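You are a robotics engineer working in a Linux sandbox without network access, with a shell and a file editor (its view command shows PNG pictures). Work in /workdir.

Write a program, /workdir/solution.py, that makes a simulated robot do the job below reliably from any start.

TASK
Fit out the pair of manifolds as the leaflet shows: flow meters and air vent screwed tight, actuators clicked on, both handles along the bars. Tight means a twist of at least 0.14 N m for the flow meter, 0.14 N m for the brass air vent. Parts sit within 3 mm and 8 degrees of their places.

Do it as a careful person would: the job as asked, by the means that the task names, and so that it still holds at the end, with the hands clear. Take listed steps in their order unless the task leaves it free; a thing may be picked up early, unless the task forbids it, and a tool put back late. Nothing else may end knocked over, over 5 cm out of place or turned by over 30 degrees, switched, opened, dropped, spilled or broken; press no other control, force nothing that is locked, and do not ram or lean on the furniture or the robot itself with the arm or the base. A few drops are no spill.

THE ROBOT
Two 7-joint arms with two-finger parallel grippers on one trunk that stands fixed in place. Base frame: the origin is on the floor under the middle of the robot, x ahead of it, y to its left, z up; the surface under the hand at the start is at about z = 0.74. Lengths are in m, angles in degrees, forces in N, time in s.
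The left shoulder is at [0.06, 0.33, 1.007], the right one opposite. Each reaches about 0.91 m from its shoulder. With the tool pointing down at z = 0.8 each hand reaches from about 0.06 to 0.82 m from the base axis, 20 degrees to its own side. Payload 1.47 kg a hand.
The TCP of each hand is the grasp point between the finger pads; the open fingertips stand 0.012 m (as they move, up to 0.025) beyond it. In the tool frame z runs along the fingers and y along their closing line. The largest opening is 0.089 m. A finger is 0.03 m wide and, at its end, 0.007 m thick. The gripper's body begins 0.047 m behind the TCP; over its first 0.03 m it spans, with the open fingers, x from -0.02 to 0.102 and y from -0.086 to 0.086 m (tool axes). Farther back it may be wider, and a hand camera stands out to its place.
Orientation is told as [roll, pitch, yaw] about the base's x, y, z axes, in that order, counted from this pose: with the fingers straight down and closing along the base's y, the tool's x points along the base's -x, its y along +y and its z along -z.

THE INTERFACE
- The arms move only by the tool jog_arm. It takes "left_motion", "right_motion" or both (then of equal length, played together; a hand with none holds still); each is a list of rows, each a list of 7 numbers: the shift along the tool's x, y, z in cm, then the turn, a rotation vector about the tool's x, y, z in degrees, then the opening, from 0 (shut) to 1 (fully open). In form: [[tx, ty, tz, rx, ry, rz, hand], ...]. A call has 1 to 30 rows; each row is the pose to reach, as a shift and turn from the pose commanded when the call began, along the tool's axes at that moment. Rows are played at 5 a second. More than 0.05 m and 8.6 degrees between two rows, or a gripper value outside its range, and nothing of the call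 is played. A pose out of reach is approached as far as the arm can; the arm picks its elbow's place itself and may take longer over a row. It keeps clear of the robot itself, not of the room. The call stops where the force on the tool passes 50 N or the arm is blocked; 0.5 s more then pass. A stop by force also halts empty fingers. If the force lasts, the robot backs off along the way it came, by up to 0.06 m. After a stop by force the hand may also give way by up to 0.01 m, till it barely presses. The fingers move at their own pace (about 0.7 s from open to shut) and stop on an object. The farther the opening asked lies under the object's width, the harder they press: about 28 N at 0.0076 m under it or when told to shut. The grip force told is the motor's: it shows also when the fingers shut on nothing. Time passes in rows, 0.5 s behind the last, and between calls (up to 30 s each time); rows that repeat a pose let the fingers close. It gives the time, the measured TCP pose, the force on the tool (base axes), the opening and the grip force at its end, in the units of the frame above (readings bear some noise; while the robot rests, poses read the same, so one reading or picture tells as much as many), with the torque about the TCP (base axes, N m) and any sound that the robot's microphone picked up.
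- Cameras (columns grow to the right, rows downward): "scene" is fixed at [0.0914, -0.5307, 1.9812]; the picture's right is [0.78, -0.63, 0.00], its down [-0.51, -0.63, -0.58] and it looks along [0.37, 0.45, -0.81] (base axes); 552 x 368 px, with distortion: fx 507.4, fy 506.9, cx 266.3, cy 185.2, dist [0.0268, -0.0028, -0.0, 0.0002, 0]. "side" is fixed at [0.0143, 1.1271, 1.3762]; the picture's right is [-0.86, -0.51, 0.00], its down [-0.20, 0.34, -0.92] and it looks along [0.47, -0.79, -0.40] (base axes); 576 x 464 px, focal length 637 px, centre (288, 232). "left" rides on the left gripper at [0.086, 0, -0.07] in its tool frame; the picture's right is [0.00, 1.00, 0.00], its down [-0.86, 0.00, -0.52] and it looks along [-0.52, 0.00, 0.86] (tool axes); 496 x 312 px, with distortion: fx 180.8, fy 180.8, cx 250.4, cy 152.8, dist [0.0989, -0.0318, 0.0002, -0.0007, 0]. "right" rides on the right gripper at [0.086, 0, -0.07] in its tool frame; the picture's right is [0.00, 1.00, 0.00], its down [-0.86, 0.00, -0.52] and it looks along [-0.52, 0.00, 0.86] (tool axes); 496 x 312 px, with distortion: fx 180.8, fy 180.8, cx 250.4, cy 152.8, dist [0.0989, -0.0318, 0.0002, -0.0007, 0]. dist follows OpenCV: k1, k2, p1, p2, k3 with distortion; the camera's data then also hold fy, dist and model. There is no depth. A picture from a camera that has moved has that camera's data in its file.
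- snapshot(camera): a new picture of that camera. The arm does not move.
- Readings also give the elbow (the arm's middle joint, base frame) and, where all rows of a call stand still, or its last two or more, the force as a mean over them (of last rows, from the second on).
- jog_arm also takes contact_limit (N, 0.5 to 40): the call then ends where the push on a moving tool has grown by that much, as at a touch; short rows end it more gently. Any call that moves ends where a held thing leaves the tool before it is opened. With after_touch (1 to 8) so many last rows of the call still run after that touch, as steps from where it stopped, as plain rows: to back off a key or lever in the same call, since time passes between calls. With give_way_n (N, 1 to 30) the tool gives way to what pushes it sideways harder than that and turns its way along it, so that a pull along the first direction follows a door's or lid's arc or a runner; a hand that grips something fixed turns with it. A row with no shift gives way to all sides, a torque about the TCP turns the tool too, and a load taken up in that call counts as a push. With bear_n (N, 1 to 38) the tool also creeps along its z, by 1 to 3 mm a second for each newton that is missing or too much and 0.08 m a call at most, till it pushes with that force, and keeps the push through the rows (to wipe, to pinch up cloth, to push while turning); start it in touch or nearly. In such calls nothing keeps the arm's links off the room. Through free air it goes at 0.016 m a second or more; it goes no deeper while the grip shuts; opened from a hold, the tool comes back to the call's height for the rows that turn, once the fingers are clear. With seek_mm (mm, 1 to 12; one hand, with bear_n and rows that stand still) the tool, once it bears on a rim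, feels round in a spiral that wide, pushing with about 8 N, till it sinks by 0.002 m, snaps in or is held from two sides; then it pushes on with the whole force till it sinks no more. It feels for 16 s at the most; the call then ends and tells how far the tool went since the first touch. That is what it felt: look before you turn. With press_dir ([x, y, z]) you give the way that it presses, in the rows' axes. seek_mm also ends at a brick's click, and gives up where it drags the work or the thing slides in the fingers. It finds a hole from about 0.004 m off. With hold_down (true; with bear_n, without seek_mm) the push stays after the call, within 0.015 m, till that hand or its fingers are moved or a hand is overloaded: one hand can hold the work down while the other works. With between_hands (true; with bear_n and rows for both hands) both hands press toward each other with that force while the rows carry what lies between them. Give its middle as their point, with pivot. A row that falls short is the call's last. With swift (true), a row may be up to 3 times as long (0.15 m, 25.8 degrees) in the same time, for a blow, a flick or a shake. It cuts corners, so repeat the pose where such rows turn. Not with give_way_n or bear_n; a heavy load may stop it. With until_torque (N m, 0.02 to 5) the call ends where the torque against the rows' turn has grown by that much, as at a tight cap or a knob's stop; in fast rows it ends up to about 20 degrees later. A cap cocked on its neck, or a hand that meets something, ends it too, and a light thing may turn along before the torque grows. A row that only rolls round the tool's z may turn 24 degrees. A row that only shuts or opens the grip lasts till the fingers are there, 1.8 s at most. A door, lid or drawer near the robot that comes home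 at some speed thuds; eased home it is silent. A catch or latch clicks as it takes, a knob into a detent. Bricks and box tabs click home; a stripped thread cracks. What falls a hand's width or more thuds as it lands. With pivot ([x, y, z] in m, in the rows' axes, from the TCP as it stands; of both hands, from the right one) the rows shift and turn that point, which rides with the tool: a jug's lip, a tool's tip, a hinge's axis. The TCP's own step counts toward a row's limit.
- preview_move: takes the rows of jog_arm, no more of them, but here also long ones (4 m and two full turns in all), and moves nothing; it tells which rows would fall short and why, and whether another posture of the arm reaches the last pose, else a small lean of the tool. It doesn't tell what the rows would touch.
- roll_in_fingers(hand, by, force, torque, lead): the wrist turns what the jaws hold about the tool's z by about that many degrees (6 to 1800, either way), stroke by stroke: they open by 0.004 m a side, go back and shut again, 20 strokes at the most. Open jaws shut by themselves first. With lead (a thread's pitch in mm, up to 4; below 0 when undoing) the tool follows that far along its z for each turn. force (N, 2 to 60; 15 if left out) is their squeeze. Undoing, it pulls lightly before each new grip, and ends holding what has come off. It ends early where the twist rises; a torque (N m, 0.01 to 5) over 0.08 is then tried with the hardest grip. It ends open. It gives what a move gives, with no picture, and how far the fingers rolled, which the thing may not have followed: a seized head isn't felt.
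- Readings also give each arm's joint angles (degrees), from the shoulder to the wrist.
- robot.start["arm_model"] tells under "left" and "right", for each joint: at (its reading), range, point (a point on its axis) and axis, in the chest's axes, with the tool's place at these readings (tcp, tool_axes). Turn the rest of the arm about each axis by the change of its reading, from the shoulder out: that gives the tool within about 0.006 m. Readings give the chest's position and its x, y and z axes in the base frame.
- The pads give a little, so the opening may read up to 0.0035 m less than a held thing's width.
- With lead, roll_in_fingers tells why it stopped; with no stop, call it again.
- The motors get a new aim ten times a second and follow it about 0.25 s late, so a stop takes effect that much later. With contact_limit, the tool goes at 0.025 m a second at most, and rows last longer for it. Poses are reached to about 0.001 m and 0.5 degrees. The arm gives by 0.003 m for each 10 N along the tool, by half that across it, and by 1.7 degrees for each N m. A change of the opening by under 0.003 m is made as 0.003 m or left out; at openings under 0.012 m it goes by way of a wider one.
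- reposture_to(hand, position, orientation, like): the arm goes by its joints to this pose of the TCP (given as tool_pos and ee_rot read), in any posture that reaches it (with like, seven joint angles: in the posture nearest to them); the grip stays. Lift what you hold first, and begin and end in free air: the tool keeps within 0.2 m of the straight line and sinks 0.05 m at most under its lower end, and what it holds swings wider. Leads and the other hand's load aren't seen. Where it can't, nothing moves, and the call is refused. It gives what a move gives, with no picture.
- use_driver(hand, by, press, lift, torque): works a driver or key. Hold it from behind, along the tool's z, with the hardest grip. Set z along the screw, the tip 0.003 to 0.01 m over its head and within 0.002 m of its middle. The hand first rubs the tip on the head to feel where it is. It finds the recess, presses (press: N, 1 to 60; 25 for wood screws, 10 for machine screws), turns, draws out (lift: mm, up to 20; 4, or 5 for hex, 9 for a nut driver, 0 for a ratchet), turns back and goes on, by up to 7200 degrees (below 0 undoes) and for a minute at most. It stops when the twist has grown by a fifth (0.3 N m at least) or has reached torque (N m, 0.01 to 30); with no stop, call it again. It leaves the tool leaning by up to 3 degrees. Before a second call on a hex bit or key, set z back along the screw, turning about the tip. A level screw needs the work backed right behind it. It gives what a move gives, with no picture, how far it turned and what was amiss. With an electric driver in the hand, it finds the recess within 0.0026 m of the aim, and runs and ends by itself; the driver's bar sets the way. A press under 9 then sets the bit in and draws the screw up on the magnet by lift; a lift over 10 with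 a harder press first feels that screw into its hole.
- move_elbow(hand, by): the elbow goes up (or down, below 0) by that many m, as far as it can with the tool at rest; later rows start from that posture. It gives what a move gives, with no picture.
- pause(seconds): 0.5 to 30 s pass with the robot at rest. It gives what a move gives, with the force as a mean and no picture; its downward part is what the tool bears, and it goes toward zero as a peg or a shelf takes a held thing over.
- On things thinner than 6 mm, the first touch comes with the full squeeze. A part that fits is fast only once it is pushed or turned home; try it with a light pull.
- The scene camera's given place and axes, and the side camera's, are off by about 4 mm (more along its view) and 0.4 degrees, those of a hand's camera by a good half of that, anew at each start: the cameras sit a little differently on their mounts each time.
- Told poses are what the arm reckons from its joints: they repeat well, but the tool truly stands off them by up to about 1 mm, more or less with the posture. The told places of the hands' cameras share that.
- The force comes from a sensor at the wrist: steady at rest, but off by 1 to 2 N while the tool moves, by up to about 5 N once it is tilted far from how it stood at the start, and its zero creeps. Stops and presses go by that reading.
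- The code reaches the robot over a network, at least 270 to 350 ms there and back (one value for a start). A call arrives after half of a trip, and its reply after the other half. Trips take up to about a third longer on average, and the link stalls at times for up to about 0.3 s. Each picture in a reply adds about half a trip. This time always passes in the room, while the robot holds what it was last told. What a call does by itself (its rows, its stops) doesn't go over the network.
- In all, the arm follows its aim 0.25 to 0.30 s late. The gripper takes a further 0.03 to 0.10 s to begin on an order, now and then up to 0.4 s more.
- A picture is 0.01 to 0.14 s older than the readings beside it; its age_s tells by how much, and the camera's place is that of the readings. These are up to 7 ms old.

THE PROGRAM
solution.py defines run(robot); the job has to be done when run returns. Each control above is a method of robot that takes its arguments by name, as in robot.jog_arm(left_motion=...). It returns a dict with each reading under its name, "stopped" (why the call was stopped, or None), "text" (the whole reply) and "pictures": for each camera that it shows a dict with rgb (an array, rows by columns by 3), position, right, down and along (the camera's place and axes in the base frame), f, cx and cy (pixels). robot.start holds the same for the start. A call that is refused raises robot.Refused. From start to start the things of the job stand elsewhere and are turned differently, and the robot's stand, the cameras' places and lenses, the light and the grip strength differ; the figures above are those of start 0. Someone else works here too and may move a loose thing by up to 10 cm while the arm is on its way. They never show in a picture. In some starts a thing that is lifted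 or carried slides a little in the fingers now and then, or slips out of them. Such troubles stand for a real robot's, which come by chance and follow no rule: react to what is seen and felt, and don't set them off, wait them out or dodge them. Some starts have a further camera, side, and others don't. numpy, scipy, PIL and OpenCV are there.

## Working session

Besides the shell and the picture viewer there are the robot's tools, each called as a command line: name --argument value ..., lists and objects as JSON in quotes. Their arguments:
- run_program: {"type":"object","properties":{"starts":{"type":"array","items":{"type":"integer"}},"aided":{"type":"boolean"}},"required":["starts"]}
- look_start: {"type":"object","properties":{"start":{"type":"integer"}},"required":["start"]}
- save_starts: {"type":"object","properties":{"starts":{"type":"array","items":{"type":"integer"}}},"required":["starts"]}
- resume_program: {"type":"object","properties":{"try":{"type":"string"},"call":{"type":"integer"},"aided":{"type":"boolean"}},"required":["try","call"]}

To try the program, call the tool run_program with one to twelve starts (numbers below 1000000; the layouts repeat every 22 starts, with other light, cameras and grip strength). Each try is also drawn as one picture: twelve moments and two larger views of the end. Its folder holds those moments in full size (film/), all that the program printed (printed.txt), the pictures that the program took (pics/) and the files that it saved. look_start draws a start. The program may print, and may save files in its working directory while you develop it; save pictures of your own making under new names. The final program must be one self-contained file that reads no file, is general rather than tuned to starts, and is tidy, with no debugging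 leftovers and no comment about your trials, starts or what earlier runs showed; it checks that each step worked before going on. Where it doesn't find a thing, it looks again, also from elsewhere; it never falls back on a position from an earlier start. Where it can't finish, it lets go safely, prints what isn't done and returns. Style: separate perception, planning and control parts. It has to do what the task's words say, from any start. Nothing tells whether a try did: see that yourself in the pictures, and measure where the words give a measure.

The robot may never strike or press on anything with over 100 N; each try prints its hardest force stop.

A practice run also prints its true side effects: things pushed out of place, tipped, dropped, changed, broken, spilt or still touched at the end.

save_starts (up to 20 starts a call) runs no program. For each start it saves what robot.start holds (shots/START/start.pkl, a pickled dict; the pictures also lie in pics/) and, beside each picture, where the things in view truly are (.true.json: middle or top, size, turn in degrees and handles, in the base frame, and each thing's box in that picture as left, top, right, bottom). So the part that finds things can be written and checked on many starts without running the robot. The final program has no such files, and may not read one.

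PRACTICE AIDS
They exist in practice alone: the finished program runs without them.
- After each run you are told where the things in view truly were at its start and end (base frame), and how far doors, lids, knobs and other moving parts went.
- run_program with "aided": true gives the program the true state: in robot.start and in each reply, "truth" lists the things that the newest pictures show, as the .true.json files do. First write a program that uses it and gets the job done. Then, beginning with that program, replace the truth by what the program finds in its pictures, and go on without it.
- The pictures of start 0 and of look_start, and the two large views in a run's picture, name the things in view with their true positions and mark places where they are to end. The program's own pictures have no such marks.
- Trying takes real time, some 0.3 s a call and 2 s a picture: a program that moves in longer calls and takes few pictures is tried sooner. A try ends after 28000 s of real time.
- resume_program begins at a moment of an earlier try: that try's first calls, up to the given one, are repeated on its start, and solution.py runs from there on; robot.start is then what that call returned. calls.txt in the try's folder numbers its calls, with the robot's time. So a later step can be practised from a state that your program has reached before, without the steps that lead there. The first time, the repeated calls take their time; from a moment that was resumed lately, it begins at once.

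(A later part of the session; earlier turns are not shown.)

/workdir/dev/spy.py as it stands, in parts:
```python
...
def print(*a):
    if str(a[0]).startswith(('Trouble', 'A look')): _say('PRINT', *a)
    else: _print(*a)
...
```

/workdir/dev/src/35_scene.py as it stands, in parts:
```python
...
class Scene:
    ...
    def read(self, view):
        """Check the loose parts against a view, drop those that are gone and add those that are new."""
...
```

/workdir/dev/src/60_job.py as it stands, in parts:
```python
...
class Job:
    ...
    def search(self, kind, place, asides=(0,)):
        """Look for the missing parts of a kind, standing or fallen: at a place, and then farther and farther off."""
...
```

```bash
cd /workdir; python dev/epi.py 031; python dev/brief.py 031_start67 031_start58; cat dev/sh.sh
```

```text
## 031_start55
## 031_start56
   lock ring 4: #381 l20 <[609 367 747] e[0.4 0.1 0.0] t0/0> !lock ring is not between fingers #400 l20
## 031_start58
   red handle: #680 l0 !red handle slipped out of fingers <[588 568 750] e[1.2 -0.8 0.1] t90/90> #707 l0T90S <[562 523 752] e[0.5 -0.7 0.1] t0/0> #735 l0
## 031_start59
   air vent: #317 r0 !air vent is not seen in its place <[792 -272 756] e t?/90> #343 r30bT90RS <[353 -151 756] e t?/90> #368 r40T90
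## 031_start60
   lock ring 2: #437 l10 !lock ring slipped out of fingers <[657 296 747] e t?/0> #463 l10
## 031_start61
   actuator 3: #501 l0 <[689 340 766] e[-0.6 0.4 0.0] t0/0> !actuator is not between fingers #518 l0
## 031_start62
## 031_start63
## 031_start64
## 031_start65
## 031_start66
## 031_start67
   air vent: #317 r20 !air vent is not seen in its place <[767 -174 756] e t?/90> #343 NOWAY !there is no way to take air vent #345 NOWAY !there is no way to take air vent
   lock ring 4: #347 l20 <[744 379 747] e[0.3 0.3 0.1] t0/0> !lock ring is not between fingers #373 l20 <[735 378 747] e[0.3 -0.1 0.0] t0/0> !lock ring slipped out of fingers #401 l20
   red thermometer: #656 r10 !red thermometer does not sit right #677 r10
   blue handle: #699 l0 <[659 346 752] e[0.4 0.3 0.0] t0/0> !blue handle slipped out of fingers #723 l0
## 031_start67 | fm1#33 r30. 0.1~ | fm2#104 r20. 0.4~ | fm3#177 r20. 0.9~ | fm4#249 r10. 0.1~ | av#317 r20. !seat the air vent is not seen in its place SEARCH | av#343 NOWAY | av#345 NOWAY | lr4#347 l20. SEARCH !take the lock ring is not between the fingers | lr4#373 l20. SEARCH !take the lock ring slipped out of the fingers SEARCH | lr4#401 l20. 17.6w 18.0s 0.5 | lr3#425 l20. 10.9w 0.0 | lr2#449 l40b. 0.1 | lr1#473 l55b. 0.2 | a44#497 l0. -0.4 c31 | a33#532 l0. -0.2 c24 | a22#564 l0. -0.1 c34 | a11#597 l-10 l-7.5 -0.2 c30 | bt#632 r0. 12.0w 0.5 | rt#656 r10. 0.3 | rt#677 r10. 11.0w 10.9s -1.5 | bh#699 l0. SEARCH !take the blue handle slipped out of the fingers SEARCH | bh#723 l0. 8.9w 0.0 | rh#743 l0. 1.2
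## 031_start58 | fm1#38 l0. -0.0~ | fm2#106 l10. 3.2w -0.1~ | fm3#176 l10.~ | fm4#245 r20. 3.5w 3.9S -0.0~ | av#324 r10. 4.2w 3.4S -0.1~ | lr4#394 l10. 17.4w 0.1 | lr3#419 l10. -0.0 | lr2#441 l40b. 0.3 | lr1#464 l-5. 18.1w 17.9s 0.7 | a44#490 l0. 1.7 c20 | a33#520 l0. 1.8 c21 | a22#550 l0. -0.1 c21 | a11#580 l0. 2.6 c37 | bt#613 r0. 0.2 | rt#634 r10. 0.5 | bh#655 l10. 9.6w 9.7s 0.1 | rh#680 l0. !seat the red handle slipped out of the fingers SEARCH | rh#707 l0T90STAGE. SETDOWN SEARCH | rh#735 l0. 8.2w -0.4
S () 
{ 
    awk -v a="$2" -v b="$3" '{ if (match($0,/#[0-9]+/)) n=substr($0,RSTART+1,RLENGTH-1)+0; if (n>=a && n<=b) print }' runs/$1/log.txt | cut -c1-${4:-170} | sed 's/stopped in row \([0-9]*\) ([a-z]* hand):/r\1/'
}
```

```bash
cd /workdir; . dev/sh.sh; S 031_start67 317 334 210; echo; S 031_start59 317 334 210; cat dev/lib.py | head -70
```

```text
 #317 t746 r jog6 [705.1 -64.9 952.2] h65 l20 F [0.1, -0.4, 0.1] Tz 0.02 o33.1 J4,38,21,74,2,56,-47 
===== air vent n317 t746 real1178
* fetch right air vent [799.8 -292.8 750.5] tilt0 lean20 spin345 rise2 shift0 back0 (0.4s)
#318 t749 r jog10 [801.1 -292.4 863.9] h9 l20 F [-0.1, 0.7, 0.5] Tz -0.03 o33.4 J2,47,1,73,2,40,-8 
#319 t750 r jog1 [801.0 -292.9 863.8] h9 l20 F [0.1, 0.1, 0.6] Tz 0.0 o40.3  
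#320 snapshot right
* update missing {}  (0.2s)
* fetch right air vent [799.3 -292.7 750.5] tilt0 lean20 spin345 rise2 shift0 back0 (0.4s)
> take 
 #321 t752 r jog1 [799.5 -292.2 864.2] h9 l20 F [0.1, 0.0, 0.5] Tz 0.0 o40.3  
 #322 t756 r jog10 con=7.0 [800.1 -292.2 805.3] h9 l20 F [0.2, 0.3, 0.5] Tz -0.01 o40.3 J2,52,1,74,2,35,-8 
 #323 snapshot right
 * sight_resting air vent d[0.72 0.14 -0.02] r[ 0.1 -0.1 -0. ] sh0.84 tilt ?/0 (0.0s)
 #324 t757 r jog1 [800.1 -292.3 805.6] h9 l20 F [0.4, 0.2, 0.5] Tz 0.0 o40.3  
 #325 t759 r jog1 [800.1 -292.2 805.7] h8 l20 F [0.2, 0.3, 0.7] Tz -0.01 o31.5  
 #326 snapshot right
 * sight_height d[-0.16 -0.64 -0.66] r[ 0.1 -0.7  0. ] tilt ?/0 (0.0s)
 #327 t761 r jog5 [799.6 -292.9 855.8] h8 l20 F [0.7, 0.0, -0.4] Tz 0.0 o9.5  r5 the held thing left the tool
 #328 t763 r jog4 [799.4 -293.0 855.7] h8 l20 F [0.5, 0.0, -0.9] Tz 0.0 o9.5  
 #329 t764 r jog1 [799.2 -293.1 863.2] h8 l20 F [0.1, 0.2, -0.9] Tz -0.01 o9.5  
 #330 snapshot right
 * sight_height d[0.00 0.00 0.00] r[0. 0. 0.] tilt ?/1 (0.0s)
> seat 
 #331 t766 r jog2 [798.8 -292.9 909.9] h8 l20 F [-0.2, 0.2, -1.5] Tz 0.0 o9.5  
 #332 t767 r jog4 [704.5 -184.2 927.6] h30 l20 F [-0.3, 0.2, 0.7] Tz -0.01 o0.0  r4 the held thing left the tool
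 #333 t769 r jog4 [704.6 -184.5 927.5] h30 l20 F [-0.4, 0.3, 0.3] Tz -0.02 o0.0  
 #334 snapshot right
 * sight_height d[0.16 0.02 22.34] r[ 0.  -0.1 -0. ] tilt ?/0 (0.3s)
 * sight_fitted None tilt ?/0 (0.4s)
 ! seat the air vent is not seen in its place
PRINT Trouble: the air vent is not seen in its place
> search 

 #317 t737 r jog5 [705.1 -64.7 951.8] h66 l20 F [0.0, -0.2, -0.5] Tz 0.0 o33.2  
===== air vent n317 t737 real1192
* fetch right air vent [731.6 -374.6 750.5] tilt0 lean0 spin195 rise2 shift0 back0 (0.1s)
#318 t740 r jog11 [733.2 -374.9 860.2] h-1 l0 F [-0.2, -0.2, -0.1] Tz -0.01 o33.2 J-3,48,-2,64,2,68,-4 
#319 t741 r jog1 [733.2 -375.0 860.2] h-1 l0 F [-0.2, -0.1, -0.1] Tz -0.01 o40.4  
#320 snapshot right
* update missing {}  (0.3s)
* fetch right air vent [731.2 -374.2 750.5] tilt0 lean0 spin195 rise2 shift0 back0 (0.2s)
> take 
 #321 t744 r jog1 [732.4 -374.4 860.4] h-1 l0 F [-0.1, 0.0, -0.3] Tz -0.01 o40.4  
 #322 t747 r jog10 con=7.0 [732.1 -374.3 801.7] h-1 l0 F [0.1, -0.1, 0.1] Tz -0.01 o40.4 J-2,51,-2,68,2,60,-4 
 #323 snapshot right
 * sight_resting air vent d[-0.01 -0.21 0.01] r[ 0.  -0.1  0. ] sh0.85 tilt ?/0 (0.0s)
 #324 t748 r jog1 [732.2 -374.3 801.9] h-1 l0 F [-0.1, -0.2, 0.1] Tz -0.01 o40.4  
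 #325 t750 r jog1 [732.1 -374.3 801.9] h-2 l0 F [-0.2, 0.0, 0.1] Tz -0.01 o31.6  
 #326 snapshot right
 * sight_height d[-0.14 -0.70 -0.66] r[-0.  -1.3 -0. ] tilt ?/0 (0.0s)
 #327 t752 r jog5 [731.7 -374.0 852.6] h-2 l0 F [-0.2, -0.3, -1.2] Tz -0.01 o9.6  r5 the held thing left the tool
 #328 t754 r jog4 [731.5 -374.0 852.8] h-2 l0 F [-0.4, -0.3, -1.3] Tz -0.01 o9.6  
 #329 t755 r jog1 [731.2 -374.1 859.7] h-2 l0 F [-0.3, 0.0, -1.6] Tz -0.01 o9.6  
 #330 snapshot right
 * sight_height d[0.00 0.00 0.00] r[0. 0. 0.] tilt ?/1 (0.0s)
> seat 
 #331 t756 r jog2 [730.7 -374.6 909.8] h-2 l0 F [-0.2, -0.2, -1.5] Tz -0.02 o9.6  
 #332 t759 r jog5 [705.8 -183.8 924.1] h30 l0 F [0.0, 0.2, -0.1] Tz 0.0 o0.0  r5 the held thing left the tool
 #333 t760 r jog4 [706.0 -184.5 923.4] h30 l0 F [0.0, -0.1, 0.0] Tz -0.01 o0.0  
 #334 snapshot right
 * sight_height None tilt ?/0 (0.3s)
 * sight_fitted None tilt ?/0 (0.3s)
 ! seat the air vent is not seen in its place
PRINT Trouble: the air vent is not seen in its place
> search 
import sys,pickle,glob,time,os
exec(''.join(open(f).read() for f in sorted(glob.glob('/workdir/dev/src/*.py'))))
def tool_of(r,h): return Pose(np.array(r[h+'_tool_pos']),Rotation.from_euler('xyz',r[h+'_ee_rot'],degrees=True).as_matrix()@TOOL_DOWN)
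def survey(start):
    data,o=pickle.load(open(glob.glob(f'/workdir/runs/01[23]_start{start}/survey.pkl')[0],'rb'))
    C={'left':Calibration(),'right':Calibration()}
    V={'left':[],'right':[]}; truth={}
    for h,p,r in data:
        V[h].append(View(p,0.0887,C[h]))
        for t in r['truth']: truth[(t['name'],tuple(t['centre']))]=t
    for h in V: C[h].table=table_colour(V[h][:1])
    f=f'/tmp/cal{start}.pkl'; M=None
    if os.path.exists(f):
        at,ax,C['left'].mount,C['right'].mount=pickle.load(open(f,'rb')); M=Pose(at,ax)
    return V,list(truth.values()),M
def draw(v,bodies,sc=3,all_edges=False,col=(0,255,0)):
    im=cv2.resize((255*(v.image/255)**0.75).astype(np.uint8)[...,::-1],None,fx=sc,fy=sc,interpolation=cv2.INTER_CUBIC)
    for b in bodies:
        if all_edges:
            import copy
            S=[copy.copy(s) for s in b.solids]
            for s in S: s.edges='tsb' if isinstance(s,Tube) else 'a'
            b=Body(S,b.pose)
        p,_=b.outline(v.eye,max(0.001,2*v.pixel_size(b.pose.at))); p=b.pose.apply(p); p=p[v.inside(v.project(p))]
        for q in (v.project(p)+0.5)*sc-0.5: cv2.circle(im,(int(round(q[0])),int(round(q[1]))),1,col,-1)
    return im
KN=lambda:{'red lock ring':RING,'flow meter':FLOW_METER,'valve actuator':ACTUATOR,'red thermometer':RED_THERMOMETER,'blue thermometer':BLUE_THERMOMETER,'red butterfly handle':RED_HANDLE,'blue butterfly handle':BLUE_HANDLE}
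def true_parts(T):
    K=KN()
    P=[(K[t['name']],Pose.upright(*t['centre'][:2],t['foot_top_z'][0],t['yaw'])) for t in T if t['name'] in K]
    b=np.array([t['centre'] for t in T if t['name']=='blue thermometer'][0]); r=np.array([t['centre'] for t in T if t['name']=='red thermometer'][0])
    fm=np.mean([t['centre'] for t in T if t['name']=='flow meter'],0)
    RP=Pose.upright(*((b+r)/2)[:2],TABLE_Z,bearing((b+r)/2-fm))
    P.append((VENT,RP@Pose.upright(0.07,0,0.0105)))
    return P,RP@Pose.upright(-0.035,0,0)
def crop(v,point,half,bodies=(),size=300,all_edges=False):
    c=v.project(point); r=half/v.pixel_size(point); sc=size/(2*r)
    A=np.array([[sc,0,size/2-sc*c[0]],[0,sc,size/2-sc*c[1]]])
    im=cv2.warpAffine((255*(v.image/255)**0.75).astype(np.uint8)[...,::-1],A,(size,size),flags=cv2.INTER_CUBIC)
    import copy
    for b in bodies:
        if all_edges:
            S=[copy.copy(s) for s in b.solids]
            for s in S: s.edges=('tsbi' if s.bore else 'tsb') if isinstance(s,Tube) else 'a'
            b=Body(S,b.pose)
        p,_=b.outline(v.eye,0.002); p=b.pose.apply(p)
        for q in v.project(p)*sc+A[:,2]: cv2.circle(im,(int(round(q[0])),int(round(q[1]))),1,(0,255,0),-1)
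    return im
def sheet(ims,cols,name='v/a.png'):
    ims=list(ims)
    while len(ims)%cols: ims.append(np.zeros_like(ims[0]))
    cv2.imwrite(name,np.vstack([np.hstack(ims[i:i+cols]) for i in range(0,len(ims),cols)]))
exec(open('/workdir/dev/plain.py').read())
def records(folder,names=None):
    folder=f'/workdir/runs/{folder}'
    with open(folder+'/rec.pkl','rb') as f:
        while True:
            try: name,n,args,res,truth=pickle.load(f)
            except (EOFError,pickle.UnpicklingError): return
            if names is None or name in names: yield name,n,unplain(args,folder),unplain(res,folder),truth
def raw(folder,names=None,lo=0,hi=1e9):
    with open(f'/workdir/runs/{folder}/rec.pkl','rb') as f:
        while True:
            try: name,n,args,res,truth=pickle.load(f)
            except (EOFError,pickle.UnpicklingError): return
            if (names is None or name in names) and lo<=n<=hi: yield name,n,unplain(args,f'/workdir/runs/{folder}'),unplain(res,f'/workdir/runs/{folder}'),truth
```

```bash
cd /workdir; cat > /tmp/s1.py <<'EOF'
import glob,re
for run in sorted(glob.glob('runs/0*')):
    try: L=open(run+'/log.txt').read().split('\n')
    except: continue
    slot=''; ctx=''
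    for i,l in enumerate(L):
        s=l.strip()
        if s.startswith('====='): slot=s[6:].split(' n')[0]
        if s.startswith('> '): ctx=s[2:]
        if 'left the tool' in s:
            prev=[x.strip() for x in L[max(0,i-8):i] if re.search(r' o\d',x)][-1]
            nxt=[x.strip() for x in L[i:i+40] if re.search(r' o\d',x)][:7]
            o=lambda x:re.search(r' o([\d.]+)',x)[1]
            z=lambda x:re.search(r'\[\S+ \S+ (\S+)\]',x)[1]
            drop=any('DROP' in x for x in L[max(0,i-3):i+3])
            if not drop: print(run[5:],slot,ctx,s.split()[0],o(prev),z(prev),'->',*[f'{o(x)}@{z(x)[:-2]}' for x in nxt])
EOF
python /tmp/s1.py
```

```text
018_start0 red handle take #687 20.1 772.3 -> 0.0@832 0.0@879 0.0@947 88.7@947 88.7@946 88.7@947 88.7@944
018_start1 actuator 4 park #430 41.8 902.8 -> 0.0@1015
018_start4 actuator 2 take #459 41.6 785.3 -> 0.0@856 0.0@856 50.0@856 50.0@856 50.0@784 50.0@785 41.2@785
023_start27 flow meter 1 set_down #64 15.6 915.5 -> 0.0@906 0.0@906 0.0@946 88.9@946 88.9@947 88.9@945 88.9@947
023_start36 blue handle seat #738 20.1 879.3 -> 0.0@883 0.0@883 0.0@947 88.8@947 88.8@945 88.8@948 88.8@947
023_start36 blue handle take #1055 19.2 776.4 -> 0.0@823 0.0@823 0.0@858 0.0@947 88.8@947 88.8@946 28.8@858
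025_start22 actuator 1 take #485 41.5 784.9 -> 0.0@835 0.0@836 0.0@856 0.0@946 88.7@947 88.7@948 88.7@946
027_start36 actuator 2 take #566 41.7 785.0 -> 15.3@856 0.0@856 0.0@857 50.7@856 50.7@856 50.7@785 50.7@785
027_start46 blue handle seat #670 20.0 878.7 -> 0.0@883 0.0@884 0.0@943 88.8@943 88.8@942 88.8@942 88.8@942
027_start48 actuator 1 seat #598 41.1 893.5 -> 0.0@900 0.0@901 0.0@947 88.9@947 88.9@943 88.9@944 88.9@944
028_start25 lock ring 2 take #1743 33.2 769.5 -> 0.0@837 0.0@837 0.0@859 0.0@946 88.8@946 88.8@924 88.8@901
028_start25 lock ring 2 take #1787 33.2 768.7 -> 0.0@859 0.0@859 0.0@947 88.8@947 88.8@911 88.8@879 88.8@907
029_start57 actuator 3 seat #541 41.6 879.9 -> 0.0@890 0.0@890 0.0@947 88.9@947 88.9@851 88.9@851 88.9@850
031_start58 red handle seat #692 19.4 879.2 -> 0.0@881 0.0@880 0.0@947 88.9@947 88.9@850 88.9@843 88.9@879
031_start59 air vent take #327 31.6 801.9 -> 9.6@852 9.6@852 9.6@859 9.6@909 0.0@924 0.0@923 0.0@947
031_start59 air vent seat #332 9.6 909.8 -> 0.0@924 0.0@923 0.0@947 88.8@947 88.8@862 88.8@858 88.8@862
031_start60 lock ring 2 seat #449 33.1 879.2 -> 0.0@907 0.0@907 0.0@947 88.8@947 88.8@849 88.8@880 88.8@880
031_start67 air vent take #327 31.5 805.7 -> 9.5@855 9.5@855 9.5@863 9.5@909 0.0@927 0.0@927 0.0@947
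031_start67 air vent seat #332 9.5 909.9 -> 0.0@927 0.0@927 0.0@947 88.9@947 88.9@878 88.9@866 88.9@878
031_start67 lock ring 4 take #384 32.7 771.3 -> 0.0@814 0.0@814 41.0@814 41.0@861 41.0@946 88.9@946 88.9@850
031_start67 blue handle take #711 20.1 768.5 -> 0.0@814 0.0@814 28.9@814 28.9@857 28.9@947 88.5@947 88.5@867
```

```bash
cd /workdir; cat dev/src/15_models.py dev/src/17_slots.py
```

```text
OPEN = 0.0887


def tip_reach(opening):
    """How far the fingertips stand beyond the TCP; they swing on a parallel linkage."""
    return float(np.sqrt(0.055 ** 2 - (opening / 2 - 0.0089) ** 2)) - 0.03004


def finger_solids(opening):
    """The fingers and their links in the tool frame."""
    gap, tip, solids = opening / 2 / MM, tip_reach(opening) / MM, []
    knuckle = np.array([gap + 12, tip - 47])
    elbow = np.array([np.interp(gap, (0, 24, 44), (45, 66, 79)), np.interp(gap, (0, 24, 44), (-43, -52, -66))])
    (y, z), length = (knuckle + elbow) / 2, np.linalg.norm(elbow - knuckle) / 2
    for side in (-1, 1):
        solids += [Box((-15.5, 15.5), (side * gap, side * (gap + 7)), (tip - 40, tip), "dark"),
                   Box((-7.5, 7.5), (side * gap, side * (gap + 13.5)), (tip - 40, tip - 8), "dark"),
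                   Box((-13, 13), (side * (gap + 3), side * (gap + 18)), (tip - 54, tip - 39), "dark"),
                   Box((-13, 13), (side * (gap / 2 + 6), side * (22 + 0.8 * gap)), (-50, tip - 54), "dark"),
                   Box((-6.5, 6.5), (side * (y - length), side * (y + length + 4)), (z - 7, z + 7), "dark",
                       roll=side * bearing(elbow - knuckle)),
                   Box((-6.5, 6.5), (side * 45, side * (elbow[0] + 6)), (elbow[1] - 22, elbow[1] + 2), "dark")]
    return solids


CAMERA = Pose(np.array([85.5, 0.0, -70.4]) * MM, turn("y", -31.13) @ turn("z", 90))
PALM = Box((-22, 28), (-50, 50), (-60, -47), "pale")
WRIST = [*(Box((-13.5 + 0.16 * z, 24 - 0.1 * z), (-50.5, 50.5), (z, z + 18), "pale") for z in range(-150, -77, 18)),
         Tube(38, -180, -150, "pale"),
         Tube(50, -300, -180, "pale"),
         Box((-56, -25), (-16, 16), (-118, -82), "dark"),
         Box((30, 90), (-6, 6), (-111, -99), "dark", pitch=-30),
         Box((79.5, 103.5), (-12, 12), (-92.5, -68.5), "dark", pitch=-31)]
FOREARM = [Tube(38, -40, 86, "pale"), Box((0, 150), (-36, 36), (-36, 62), "pale")]

FLOW_X, RETURN_X = 50, -50
CIRCUIT_YS = (90, 30, -30, -90)
POCKET_Y, VENT_Y, STEM_Y = -150, -210, 160
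BAR_TOPS = {FLOW_X: 92.5, RETURN_X: 67.5}
PORT_TOP, SEAT_TOP, POCKET_HEIGHT, STEM_HEIGHT, BOARD_TOP = 107.0, 90.3, 14.0, 25.3, 12.5


def manifold_solids():
    """The two bars on their board. The origin lies on the table amid the circuits; y runs along the bars."""
    solids = [Box((-94, 94), (-237, 207), (0, BOARD_TOP), "wood")]
    solids += [Tube(4, BOARD_TOP, 14.8, "pale", "t", at=(x, y)) for x in (-82.2, 82.2) for y in (195.5, -225)]
    for y in (*CIRCUIT_YS, VENT_Y):
        solids += [Tube(13.8, BAR_TOPS[FLOW_X], PORT_TOP, "brass", "tsb", 9.5, (FLOW_X, y)),
                   Tube(9.6, BAR_TOPS[FLOW_X], PORT_TOP - 1.4, None, "i", 8.67, (FLOW_X, y))]
    for y in CIRCUIT_YS:
        solids += [Tube(11.9, 80, SEAT_TOP, "brass", "ts", at=(RETURN_X, y)),
                   Tube(1.86, SEAT_TOP, 95.4, "pale", "t", at=(RETURN_X, y)),
                   Tube(15.8, 74, 78.2, "pale", "t", at=(RETURN_X, y)),
                   Tube(17, 67, 74, "brass", at=(RETURN_X, y))]
    for x, end, colour in ((FLOW_X, -228, "red"), (RETURN_X, -168, "blue")):
        top = BAR_TOPS[x]
        solids += [Box((x - 16, x + 16), (end, 188), (top - 33, top - 0.5), "pale"),
                   Box((x - 13, x + 13), (end - 8, end), (top - 30, top - 3), "brass"),
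                   Box((x - 19, x + 19), (104, 117), (top - 36, top + 3), colour),
                   Box((x - 20, x + 20), (178, 194), (top - 35, top + 2), "pale"),
                   *(Box((x - 20, x + 20), (y - 8, y + 8), (BOARD_TOP, top - 33), None) for y in (125, -120)),
                   Tube(11, top - 2, top + 15, "pale", at=(x, STEM_Y)),
                   Box((x - 4.5, x + 4.5), (STEM_Y - 4.5, STEM_Y + 4.5), (top + 15.3, top + STEM_HEIGHT), "brass", "a"),
                   Tube(9.92, top, top + POCKET_HEIGHT, "brass", "tsib", 4.5, (x, POCKET_Y))]
    return solids


MANIFOLD = manifold_solids()
LEAFLET_STAND = [Box((146, 390), (-254, 223), (72, 90), "wood", "t"),
                 Box((156, 380), (-224, -186), (0, 72), "wood"),
                 Box((156, 380), (155, 193), (0, 72), "wood"),
                 Box((235.7, 241.7), (-226, 196), (73, 379), None, pitch=28)]
RACK_TOP, RACK_HOLE = 22.0, 11.5
NEEDLE, DIAL_HEIGHT = 66.5, 27.6 * MM
RACK = [Box((-125, 125), (-65, 65), (0, RACK_TOP), "wood", "t")]


@dataclass(frozen=True, eq=False)
class Kind:
    """A sort of part. Its frame has the origin at its foot and z along its axis.

    colour is the colour that it is found by, unless it has fallen and has a
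    flank of another one. While it stands, the jaws take it between the heights
    of band and read width. tilts are the angles at which its axis comes to
    rest, and from a tilt up to steady it rights itself. Once it has fallen,
    the jaws take it at the height hold, and across its wings if it has a span.
    It looks the same again after a turn by period about its axis; 0 stands for
    a round part. holes are its places in the rack, in millimetres.
    """
    name: str
    count: int
    solids: list
    colour: str
    width: float
    band: tuple
    tilts: tuple
    steady: float
    hold: float
    span: float = 0.0
    period: float = 0.0
    flank: str = None
    holes: tuple = ()

    @cached_property
    def points(self):
        return Body(self.solids, ORIGIN).surface(6 * MM)

    @cached_property
    def centre(self):
        return UP * self.points[:, 2].max() / 2

    @cached_property
    def rests(self):
        return [Rest(self, tilt) for tilt in self.tilts]

    def settles(self, tilt):
        """The tilt at which the part comes to rest when it is let go at a tilt; in doubt, the greater one."""
        fallen = (rest for rest in self.tilts[1:] if rest >= tilt - max(8, self.steady))
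        return 0 if tilt <= self.steady else next(fallen, self.tilts[-1])


@dataclass(frozen=True, eq=False)
class Rest:
    """One way in which a part rests on a level top.

    Its ground frame is upright, on that top, right under where the jaws take the part.
    """
    kind: Kind
    tilt: float

    @cached_property
    def pose(self):
        """The part's pose in the ground frame."""
        axes = turn("y", self.tilt) @ turn("z", 90 * bool(self.tilt and self.kind.span))
        return Pose(-np.array([axes[0, 2] * self.kind.hold, 0, (self.kind.points @ axes[2]).min()]), axes)

    @property
    def colour(self):
        return self.kind.flank if self.tilt and self.kind.flank else self.kind.colour

    @cached_property
    def mark(self):
        """The middle of the part's largest piece in that colour."""
        return max((s for s in self.kind.solids if s.colour == self.colour), key=lambda s: s.half.prod()).pose.at

    @property
    def round(self):
        """Whether the jaws can take the part from every side."""
        return self.tilt in (0, 180) and not self.kind.span

    def ground(self, pose):
        """The ground frame of a part at a pose."""
        pointer = 0 if self.tilt in (0, 180) else 2
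        axes = turn("z", bearing(pose.axes[:, pointer]) - bearing(self.pose.axes[:, pointer]))
        return Pose(pose.apply(UP * self.kind.hold) - axes @ self.pose.apply(UP * self.kind.hold), axes)


def thermometer(colour):
    solids = [Tube(3.5, 0, 14, "pale"), Tube(21, 14, 27, colour, "sb"), Tube(17.3, 26, 27.6, "pale", "t")]
    return Kind(f"{colour} thermometer", 1, solids, colour, 42 * MM, (15 * MM, 27 * MM), (0, 39, 90, 180), 3, 21 * MM,
                period=360.0, holes=((35, -35), (35, 35)))


def handle(colour):
    wing = np.array([(9.5, 2.5), (28.5, 8.7), (28.5, 24.5), (16.8, 24.5), (9.5, 14.5)])
    solids = [Box((-10, 10), (-10, 10), (0, 15), colour, "a"), Box((-8, 8), (-8, 8), (13, 17), colour, "t"),
              Plate(wing, 6.7, colour), Plate(wing * [-1, 1], 6.7, colour)]
    return Kind(f"{colour} handle", 1, solids, colour, 20 * MM, (1.5 * MM, 11 * MM), (0, 90, 123, 180), 30, 12 * MM,
                span=58 * MM, period=180.0)


FLOW_METER = Kind("flow meter", 4,
                  [Tube(7.5, 0, 12, "brass"), Tube(14.2, 12, 19.5, "brass"), Tube(12.3, 19.5, 39, "dark", "ts"),
                   Tube(7.85, 39, 66.5, "clear", "ts"), Tube(6, 66.5, 69, None)],
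                  "dark", 24.5 * MM, (20.5 * MM, 40 * MM), (0, 93), 3, 40 * MM,
                  holes=tuple(product((-100, -35), (-35, 35))))
VENT = Kind("air vent", 1,
            [Tube(7.5, 0, 12, "brass", "s"), Tube(12, 12, 21, "brass"), Tube(15.7, 21, 56.6, "brass", "tsb"),
             Tube(10, 56.6, 60, "brass"), Tube(4.9, 60, 67, "dark", "ts")],
            "brass", 31.6 * MM, (24 * MM, 56 * MM), (0, 90), 3, 42 * MM, holes=((105, 0),))
RING = Kind("lock ring", 4, [Tube(16.6, 0, 14.5, "red", "tsbi", 12.6)],
            "red", 32.8 * MM, (0, 15 * MM), (0, 90), 45, 15 * MM)
ACTUATOR = Kind("actuator", 4,
                [Tube(18, 0, 17.2, None), Tube(21, 17.2, 47.8, "pale", "sb"), Tube(19, 47.8, 51, "pale"),
                 Tube(11, 48, 52.2, "blue", "t")],
                "blue", 41.5 * MM, (19 * MM, 47 * MM), (0, 90, 180), 18, 36 * MM, flank="pale")
BLUE_THERMOMETER, RED_THERMOMETER = thermometer("blue"), thermometer("red")
BLUE_HANDLE, RED_HANDLE = handle("blue"), handle("red")
KINDS = (FLOW_METER, VENT, RING, ACTUATOR, BLUE_THERMOMETER, RED_THERMOMETER, BLUE_HANDLE, RED_HANDLE)


@dataclass(eq=False)
class Slot:
    """The place of one part on the manifold.

    place is the part's final pose in the manifold's frame. The heights count
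    from there: at top its foot clears all that it has to pass over, and at
    rest it stops until it is fastened. Within leeway of that it is past every
    rim. push is the force in newtons with which it may feel its way in.
    """
    name: str
    kind: Kind
    place: Pose
    top: float
    rest: float = 0.0
    leeway: float = 4.5 * MM
    push: float = 8.0
    fastening: str = None
    base: "Slot" = None
    part: "Part" = None
    done: bool = False


def leaflet():
    """The slots in the order of the leaflet's steps."""
    def slot(name, kind, x, y, final, top, rest, yaw=0, **more):
        heights = ((height - final) * MM for height in (top, rest))
        return Slot(name, kind, Pose.upright(x * MM, y * MM, final * MM, yaw), *heights, **more)

    def port(name, kind, y):
        return slot(name, kind, FLOW_X, y, 94.7, PORT_TOP, 101.0, leeway=2.8 * MM, fastening="thread")

    def sunk(kind, x, y, height, depth, yaw, **more):
        mouth = BAR_TOPS[x] + height
        return slot(kind.name, kind, x, y, mouth - depth, mouth, mouth - depth, yaw, **more)

    circuits = list(enumerate(CIRCUIT_YS, 1))
    meters = {n: port(f"flow meter {n}", FLOW_METER, y) for n, y in circuits}
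    return [*meters.values(),
            port("air vent", VENT, VENT_Y),
            *(slot(f"lock ring {n}", RING, FLOW_X, y, 115.0, 163.7, 115.0, base=meters[n])
              for n, y in circuits[::-1]),
            *(slot(f"actuator {n}", ACTUATOR, RETURN_X, y, 83.0, 95.4, 84.5, leeway=2.8 * MM, fastening="click")
              for n, y in circuits[::-1]),
            sunk(BLUE_THERMOMETER, RETURN_X, POCKET_Y, POCKET_HEIGHT, 12.5, 0, push=4.0),
            sunk(RED_THERMOMETER, FLOW_X, POCKET_Y, POCKET_HEIGHT, 12.5, 0, push=4.0),
            sunk(BLUE_HANDLE, RETURN_X, STEM_Y, STEM_HEIGHT, 9.8, 90),
            sunk(RED_HANDLE, FLOW_X, STEM_Y, STEM_HEIGHT, 9.8, 90)]
```

```bash
cd /workdir; . dev/sh.sh; S 023_start27 45 66 170; S 027_start36 563 568 170; grep -n "shifted" runs/0*/log.txt | grep PRINT | cut -c1-120 | head -30; grep -c "shifted" runs/02[89]*/log.txt
```

```text
 #45 t102 l jog11 [654.4 164.3 922.5] h0 l20 F [-0.4, 0.2, -0.2] Tz -0.01 o24.6 J6,19,11,107,-15,36,28 
 #46 t104 l jog1 [654.0 165.3 923.2] h0 l20 F [-0.4, 0.2, -0.3] Tz -0.01 o24.6  
 #47 snapshot left
 * sight_slot d[0.18 -0.56 -0.00] r[ 0. -0.  0.] sh0.92 (0.0s)
 > sink true-est [-0.0 0.8 -7.5] tilt 0/0.2 yaw -56/45
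 #48 t106 l jog1 [654.5 165.0 908.7] h0 l20 F [-0.3, 0.1, -0.3] Tz -0.01 o24.6  
 #49 t108 l jog17 con=3.0 [654.4 164.9 900.2] h0 l20 F [-0.4, 0.1, 0.4] Tz -0.01 o24.6 J7,20,10,109,-17,33,29 r8 TOUCH
 #50 t112 l jog2 bea=8.0 [654.0 165.0 900.2] h-0 l21 F [0.2, -0.7, 0.9] Tz -0.02 o24.6  the left tool went since the first touch: [-0.0004, 0.0001, 0.0] | stopped in row 
 #51 t120 l jog2 bea=8.0 [653.3 164.9 900.1] h0 l22 F [0.9, -0.1, -0.1] Tz -0.03 o24.6  the left tool went since the first touch: [-0.0005, 0.0, -0.0001] | stopped in row
 #52 t128 l jog2 bea=8.0 [652.9 165.0 899.9] h-0 l23 F [-0.3, 0.2, 0.5] Tz -0.03 o24.6  the left tool went since the first touch: [-0.0004, 0.0001, -0.0001] | stopped in 
 * sink False 7.4 seeks 3
 #53 t131 l jog2 [653.3 165.1 922.2] h-0 l23 F [-0.4, 0.4, -0.2] Tz -0.02 o24.6  
 #54 t132 l jog1 [654.0 166.2 923.6] h0 l20 F [0.0, 0.5, -0.3] Tz -0.03 o24.6  
 #55 snapshot left
 * sight_slot d[0.15 -0.57 -0.00] r[ 0. -0.  0.] sh0.89 (0.0s)
 > sink true-est [-0.0 0.8 -7.9] tilt 3/0.1 yaw -56/45
 #56 t134 l jog1 [655.0 164.9 909.9] h0 l20 F [0.3, 0.1, 0.2] Tz 0.0 o24.6  
 #57 t137 l jog18 con=3.0 [655.0 164.8 903.8] h0 l20 F [1.1, -0.1, 0.2] Tz -0.02 o24.6 J8,20,10,108,-16,33,29 r8 TOUCH
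 #58 t154 l jog2 bea=8.0 [653.9 165.0 899.8] h-1 l21 F [4.3, -2.0, 5.8] Tz 0.01 o24.6  the left tool went since the first touch: [-0.0002, 0.0001, -0.0003]
 #59 t155 l jog1 [653.9 165.0 899.8] h-1 l21 F [10.1, -4.0, -5.1] Tz -0.01 o24.6  
 * sink False 7.1 seeks 1
 #60 t157 l jog2 [652.5 165.0 902.2] h-1 l19 F [23.0, -9.2, -32.3] Tz 0.0 o24.6  
 #61 t158 l jog1 [652.0 165.1 902.3] h-1 l21 F [16.1, -6.9, -28.3] Tz -0.01 o24.6  
 #62 t159 l jog2 [650.0 165.1 915.5] h-2 l20 F [0.1, -0.6, 1.2] Tz -0.01 o15.6  r2 the force on the tool passed its limit at 50 N (the readings
 #63 t161 l jog4 [650.1 165.1 915.5] h-2 l20 F [0.1, -0.1, 2.3] Tz -0.01 o15.6  
 ! seat the flow meter has shifted in the fingers
> set_down 
 #64 t163 l jog7 [581.7 250.6 906.2] h4 l20 F [-0.3, 0.3, 0.1] Tz -0.02 o0.0 J1,4,8,130,-10,27,21 r4 the held thing left the tool
 #65 t165 l jog4 [581.8 250.5 906.3] h4 l20 F [-0.2, 0.2, 0.0] Tz -0.01 o0.0  
 ! set_down the flow meter slipped out of the fingers
> search 
 #66 t166 l jog3 [557.5 253.7 946.9] h-8 l28 F [-0.1, 0.2, 0.1] Tz -0.02 o0.0  
 #563 t1259 l jog1 [668.0 421.5 785.5] h15 l0 F [0.5, 0.3, -0.4] Tz 0.0 o50.7  
 #564 t1261 l jog1 [667.8 420.8 785.0] h15 l0 F [0.4, 0.5, -0.7] Tz -0.01 o41.7  
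 #565 snapshot left
 * sight_height d[0.58 -0.28 -0.74] r[ 0.  -0.2 -0. ] true-est [0.8 0.4 0.1] tilt 0/0.3 yaw -63/0 (0.0s)
 #566 t1264 l jog6 [667.3 420.6 856.9] h15 l0 F [0.4, -0.1, -0.6] Tz 0.0 o15.3 J-7,34,-2,89,1,58,6 r6 the held thing left the tool
 #567 t1265 l jog4 [667.3 420.6 856.8] h15 l0 F [0.5, -0.2, -0.5] Tz -0.01 o0.0  
 ! take the actuator slipped out of the fingers
PRINT Trouble: the actuator slipped out of the fingers
> search 
 #568 snapshot left
 * update missing {} rack [596 -232 740] <actuator [679 393 761] true-est [0.7 -1.9 -1.0] tilt 91/90.0 yaw 86/-62> (1.9s)
===== actuator 2 n568 t1265 real1126
* fetch left actuator [592.5 407.4 740.0] tilt0 lean0 spin15 rise2 shift0 back0 (0.1s)
runs/028_start23/log.txt:1539:PRINT Trouble: the blue thermometer has shifted in the fingers
runs/028_start25/log.txt:61:PRINT Trouble: the flow meter has shifted in the fingers
runs/028_start23/log.txt:2
runs/028_start24/log.txt:0
runs/028_start25/log.txt:2
runs/028_start26/log.txt:0
runs/028_start28/log.txt:0
runs/028_start29/log.txt:0
runs/029_start51/log.txt:0
runs/029_start52/log.txt:0
runs/029_start53/log.txt:0
runs/029_start54/log.txt:0
runs/029_start57/log.txt:0
```

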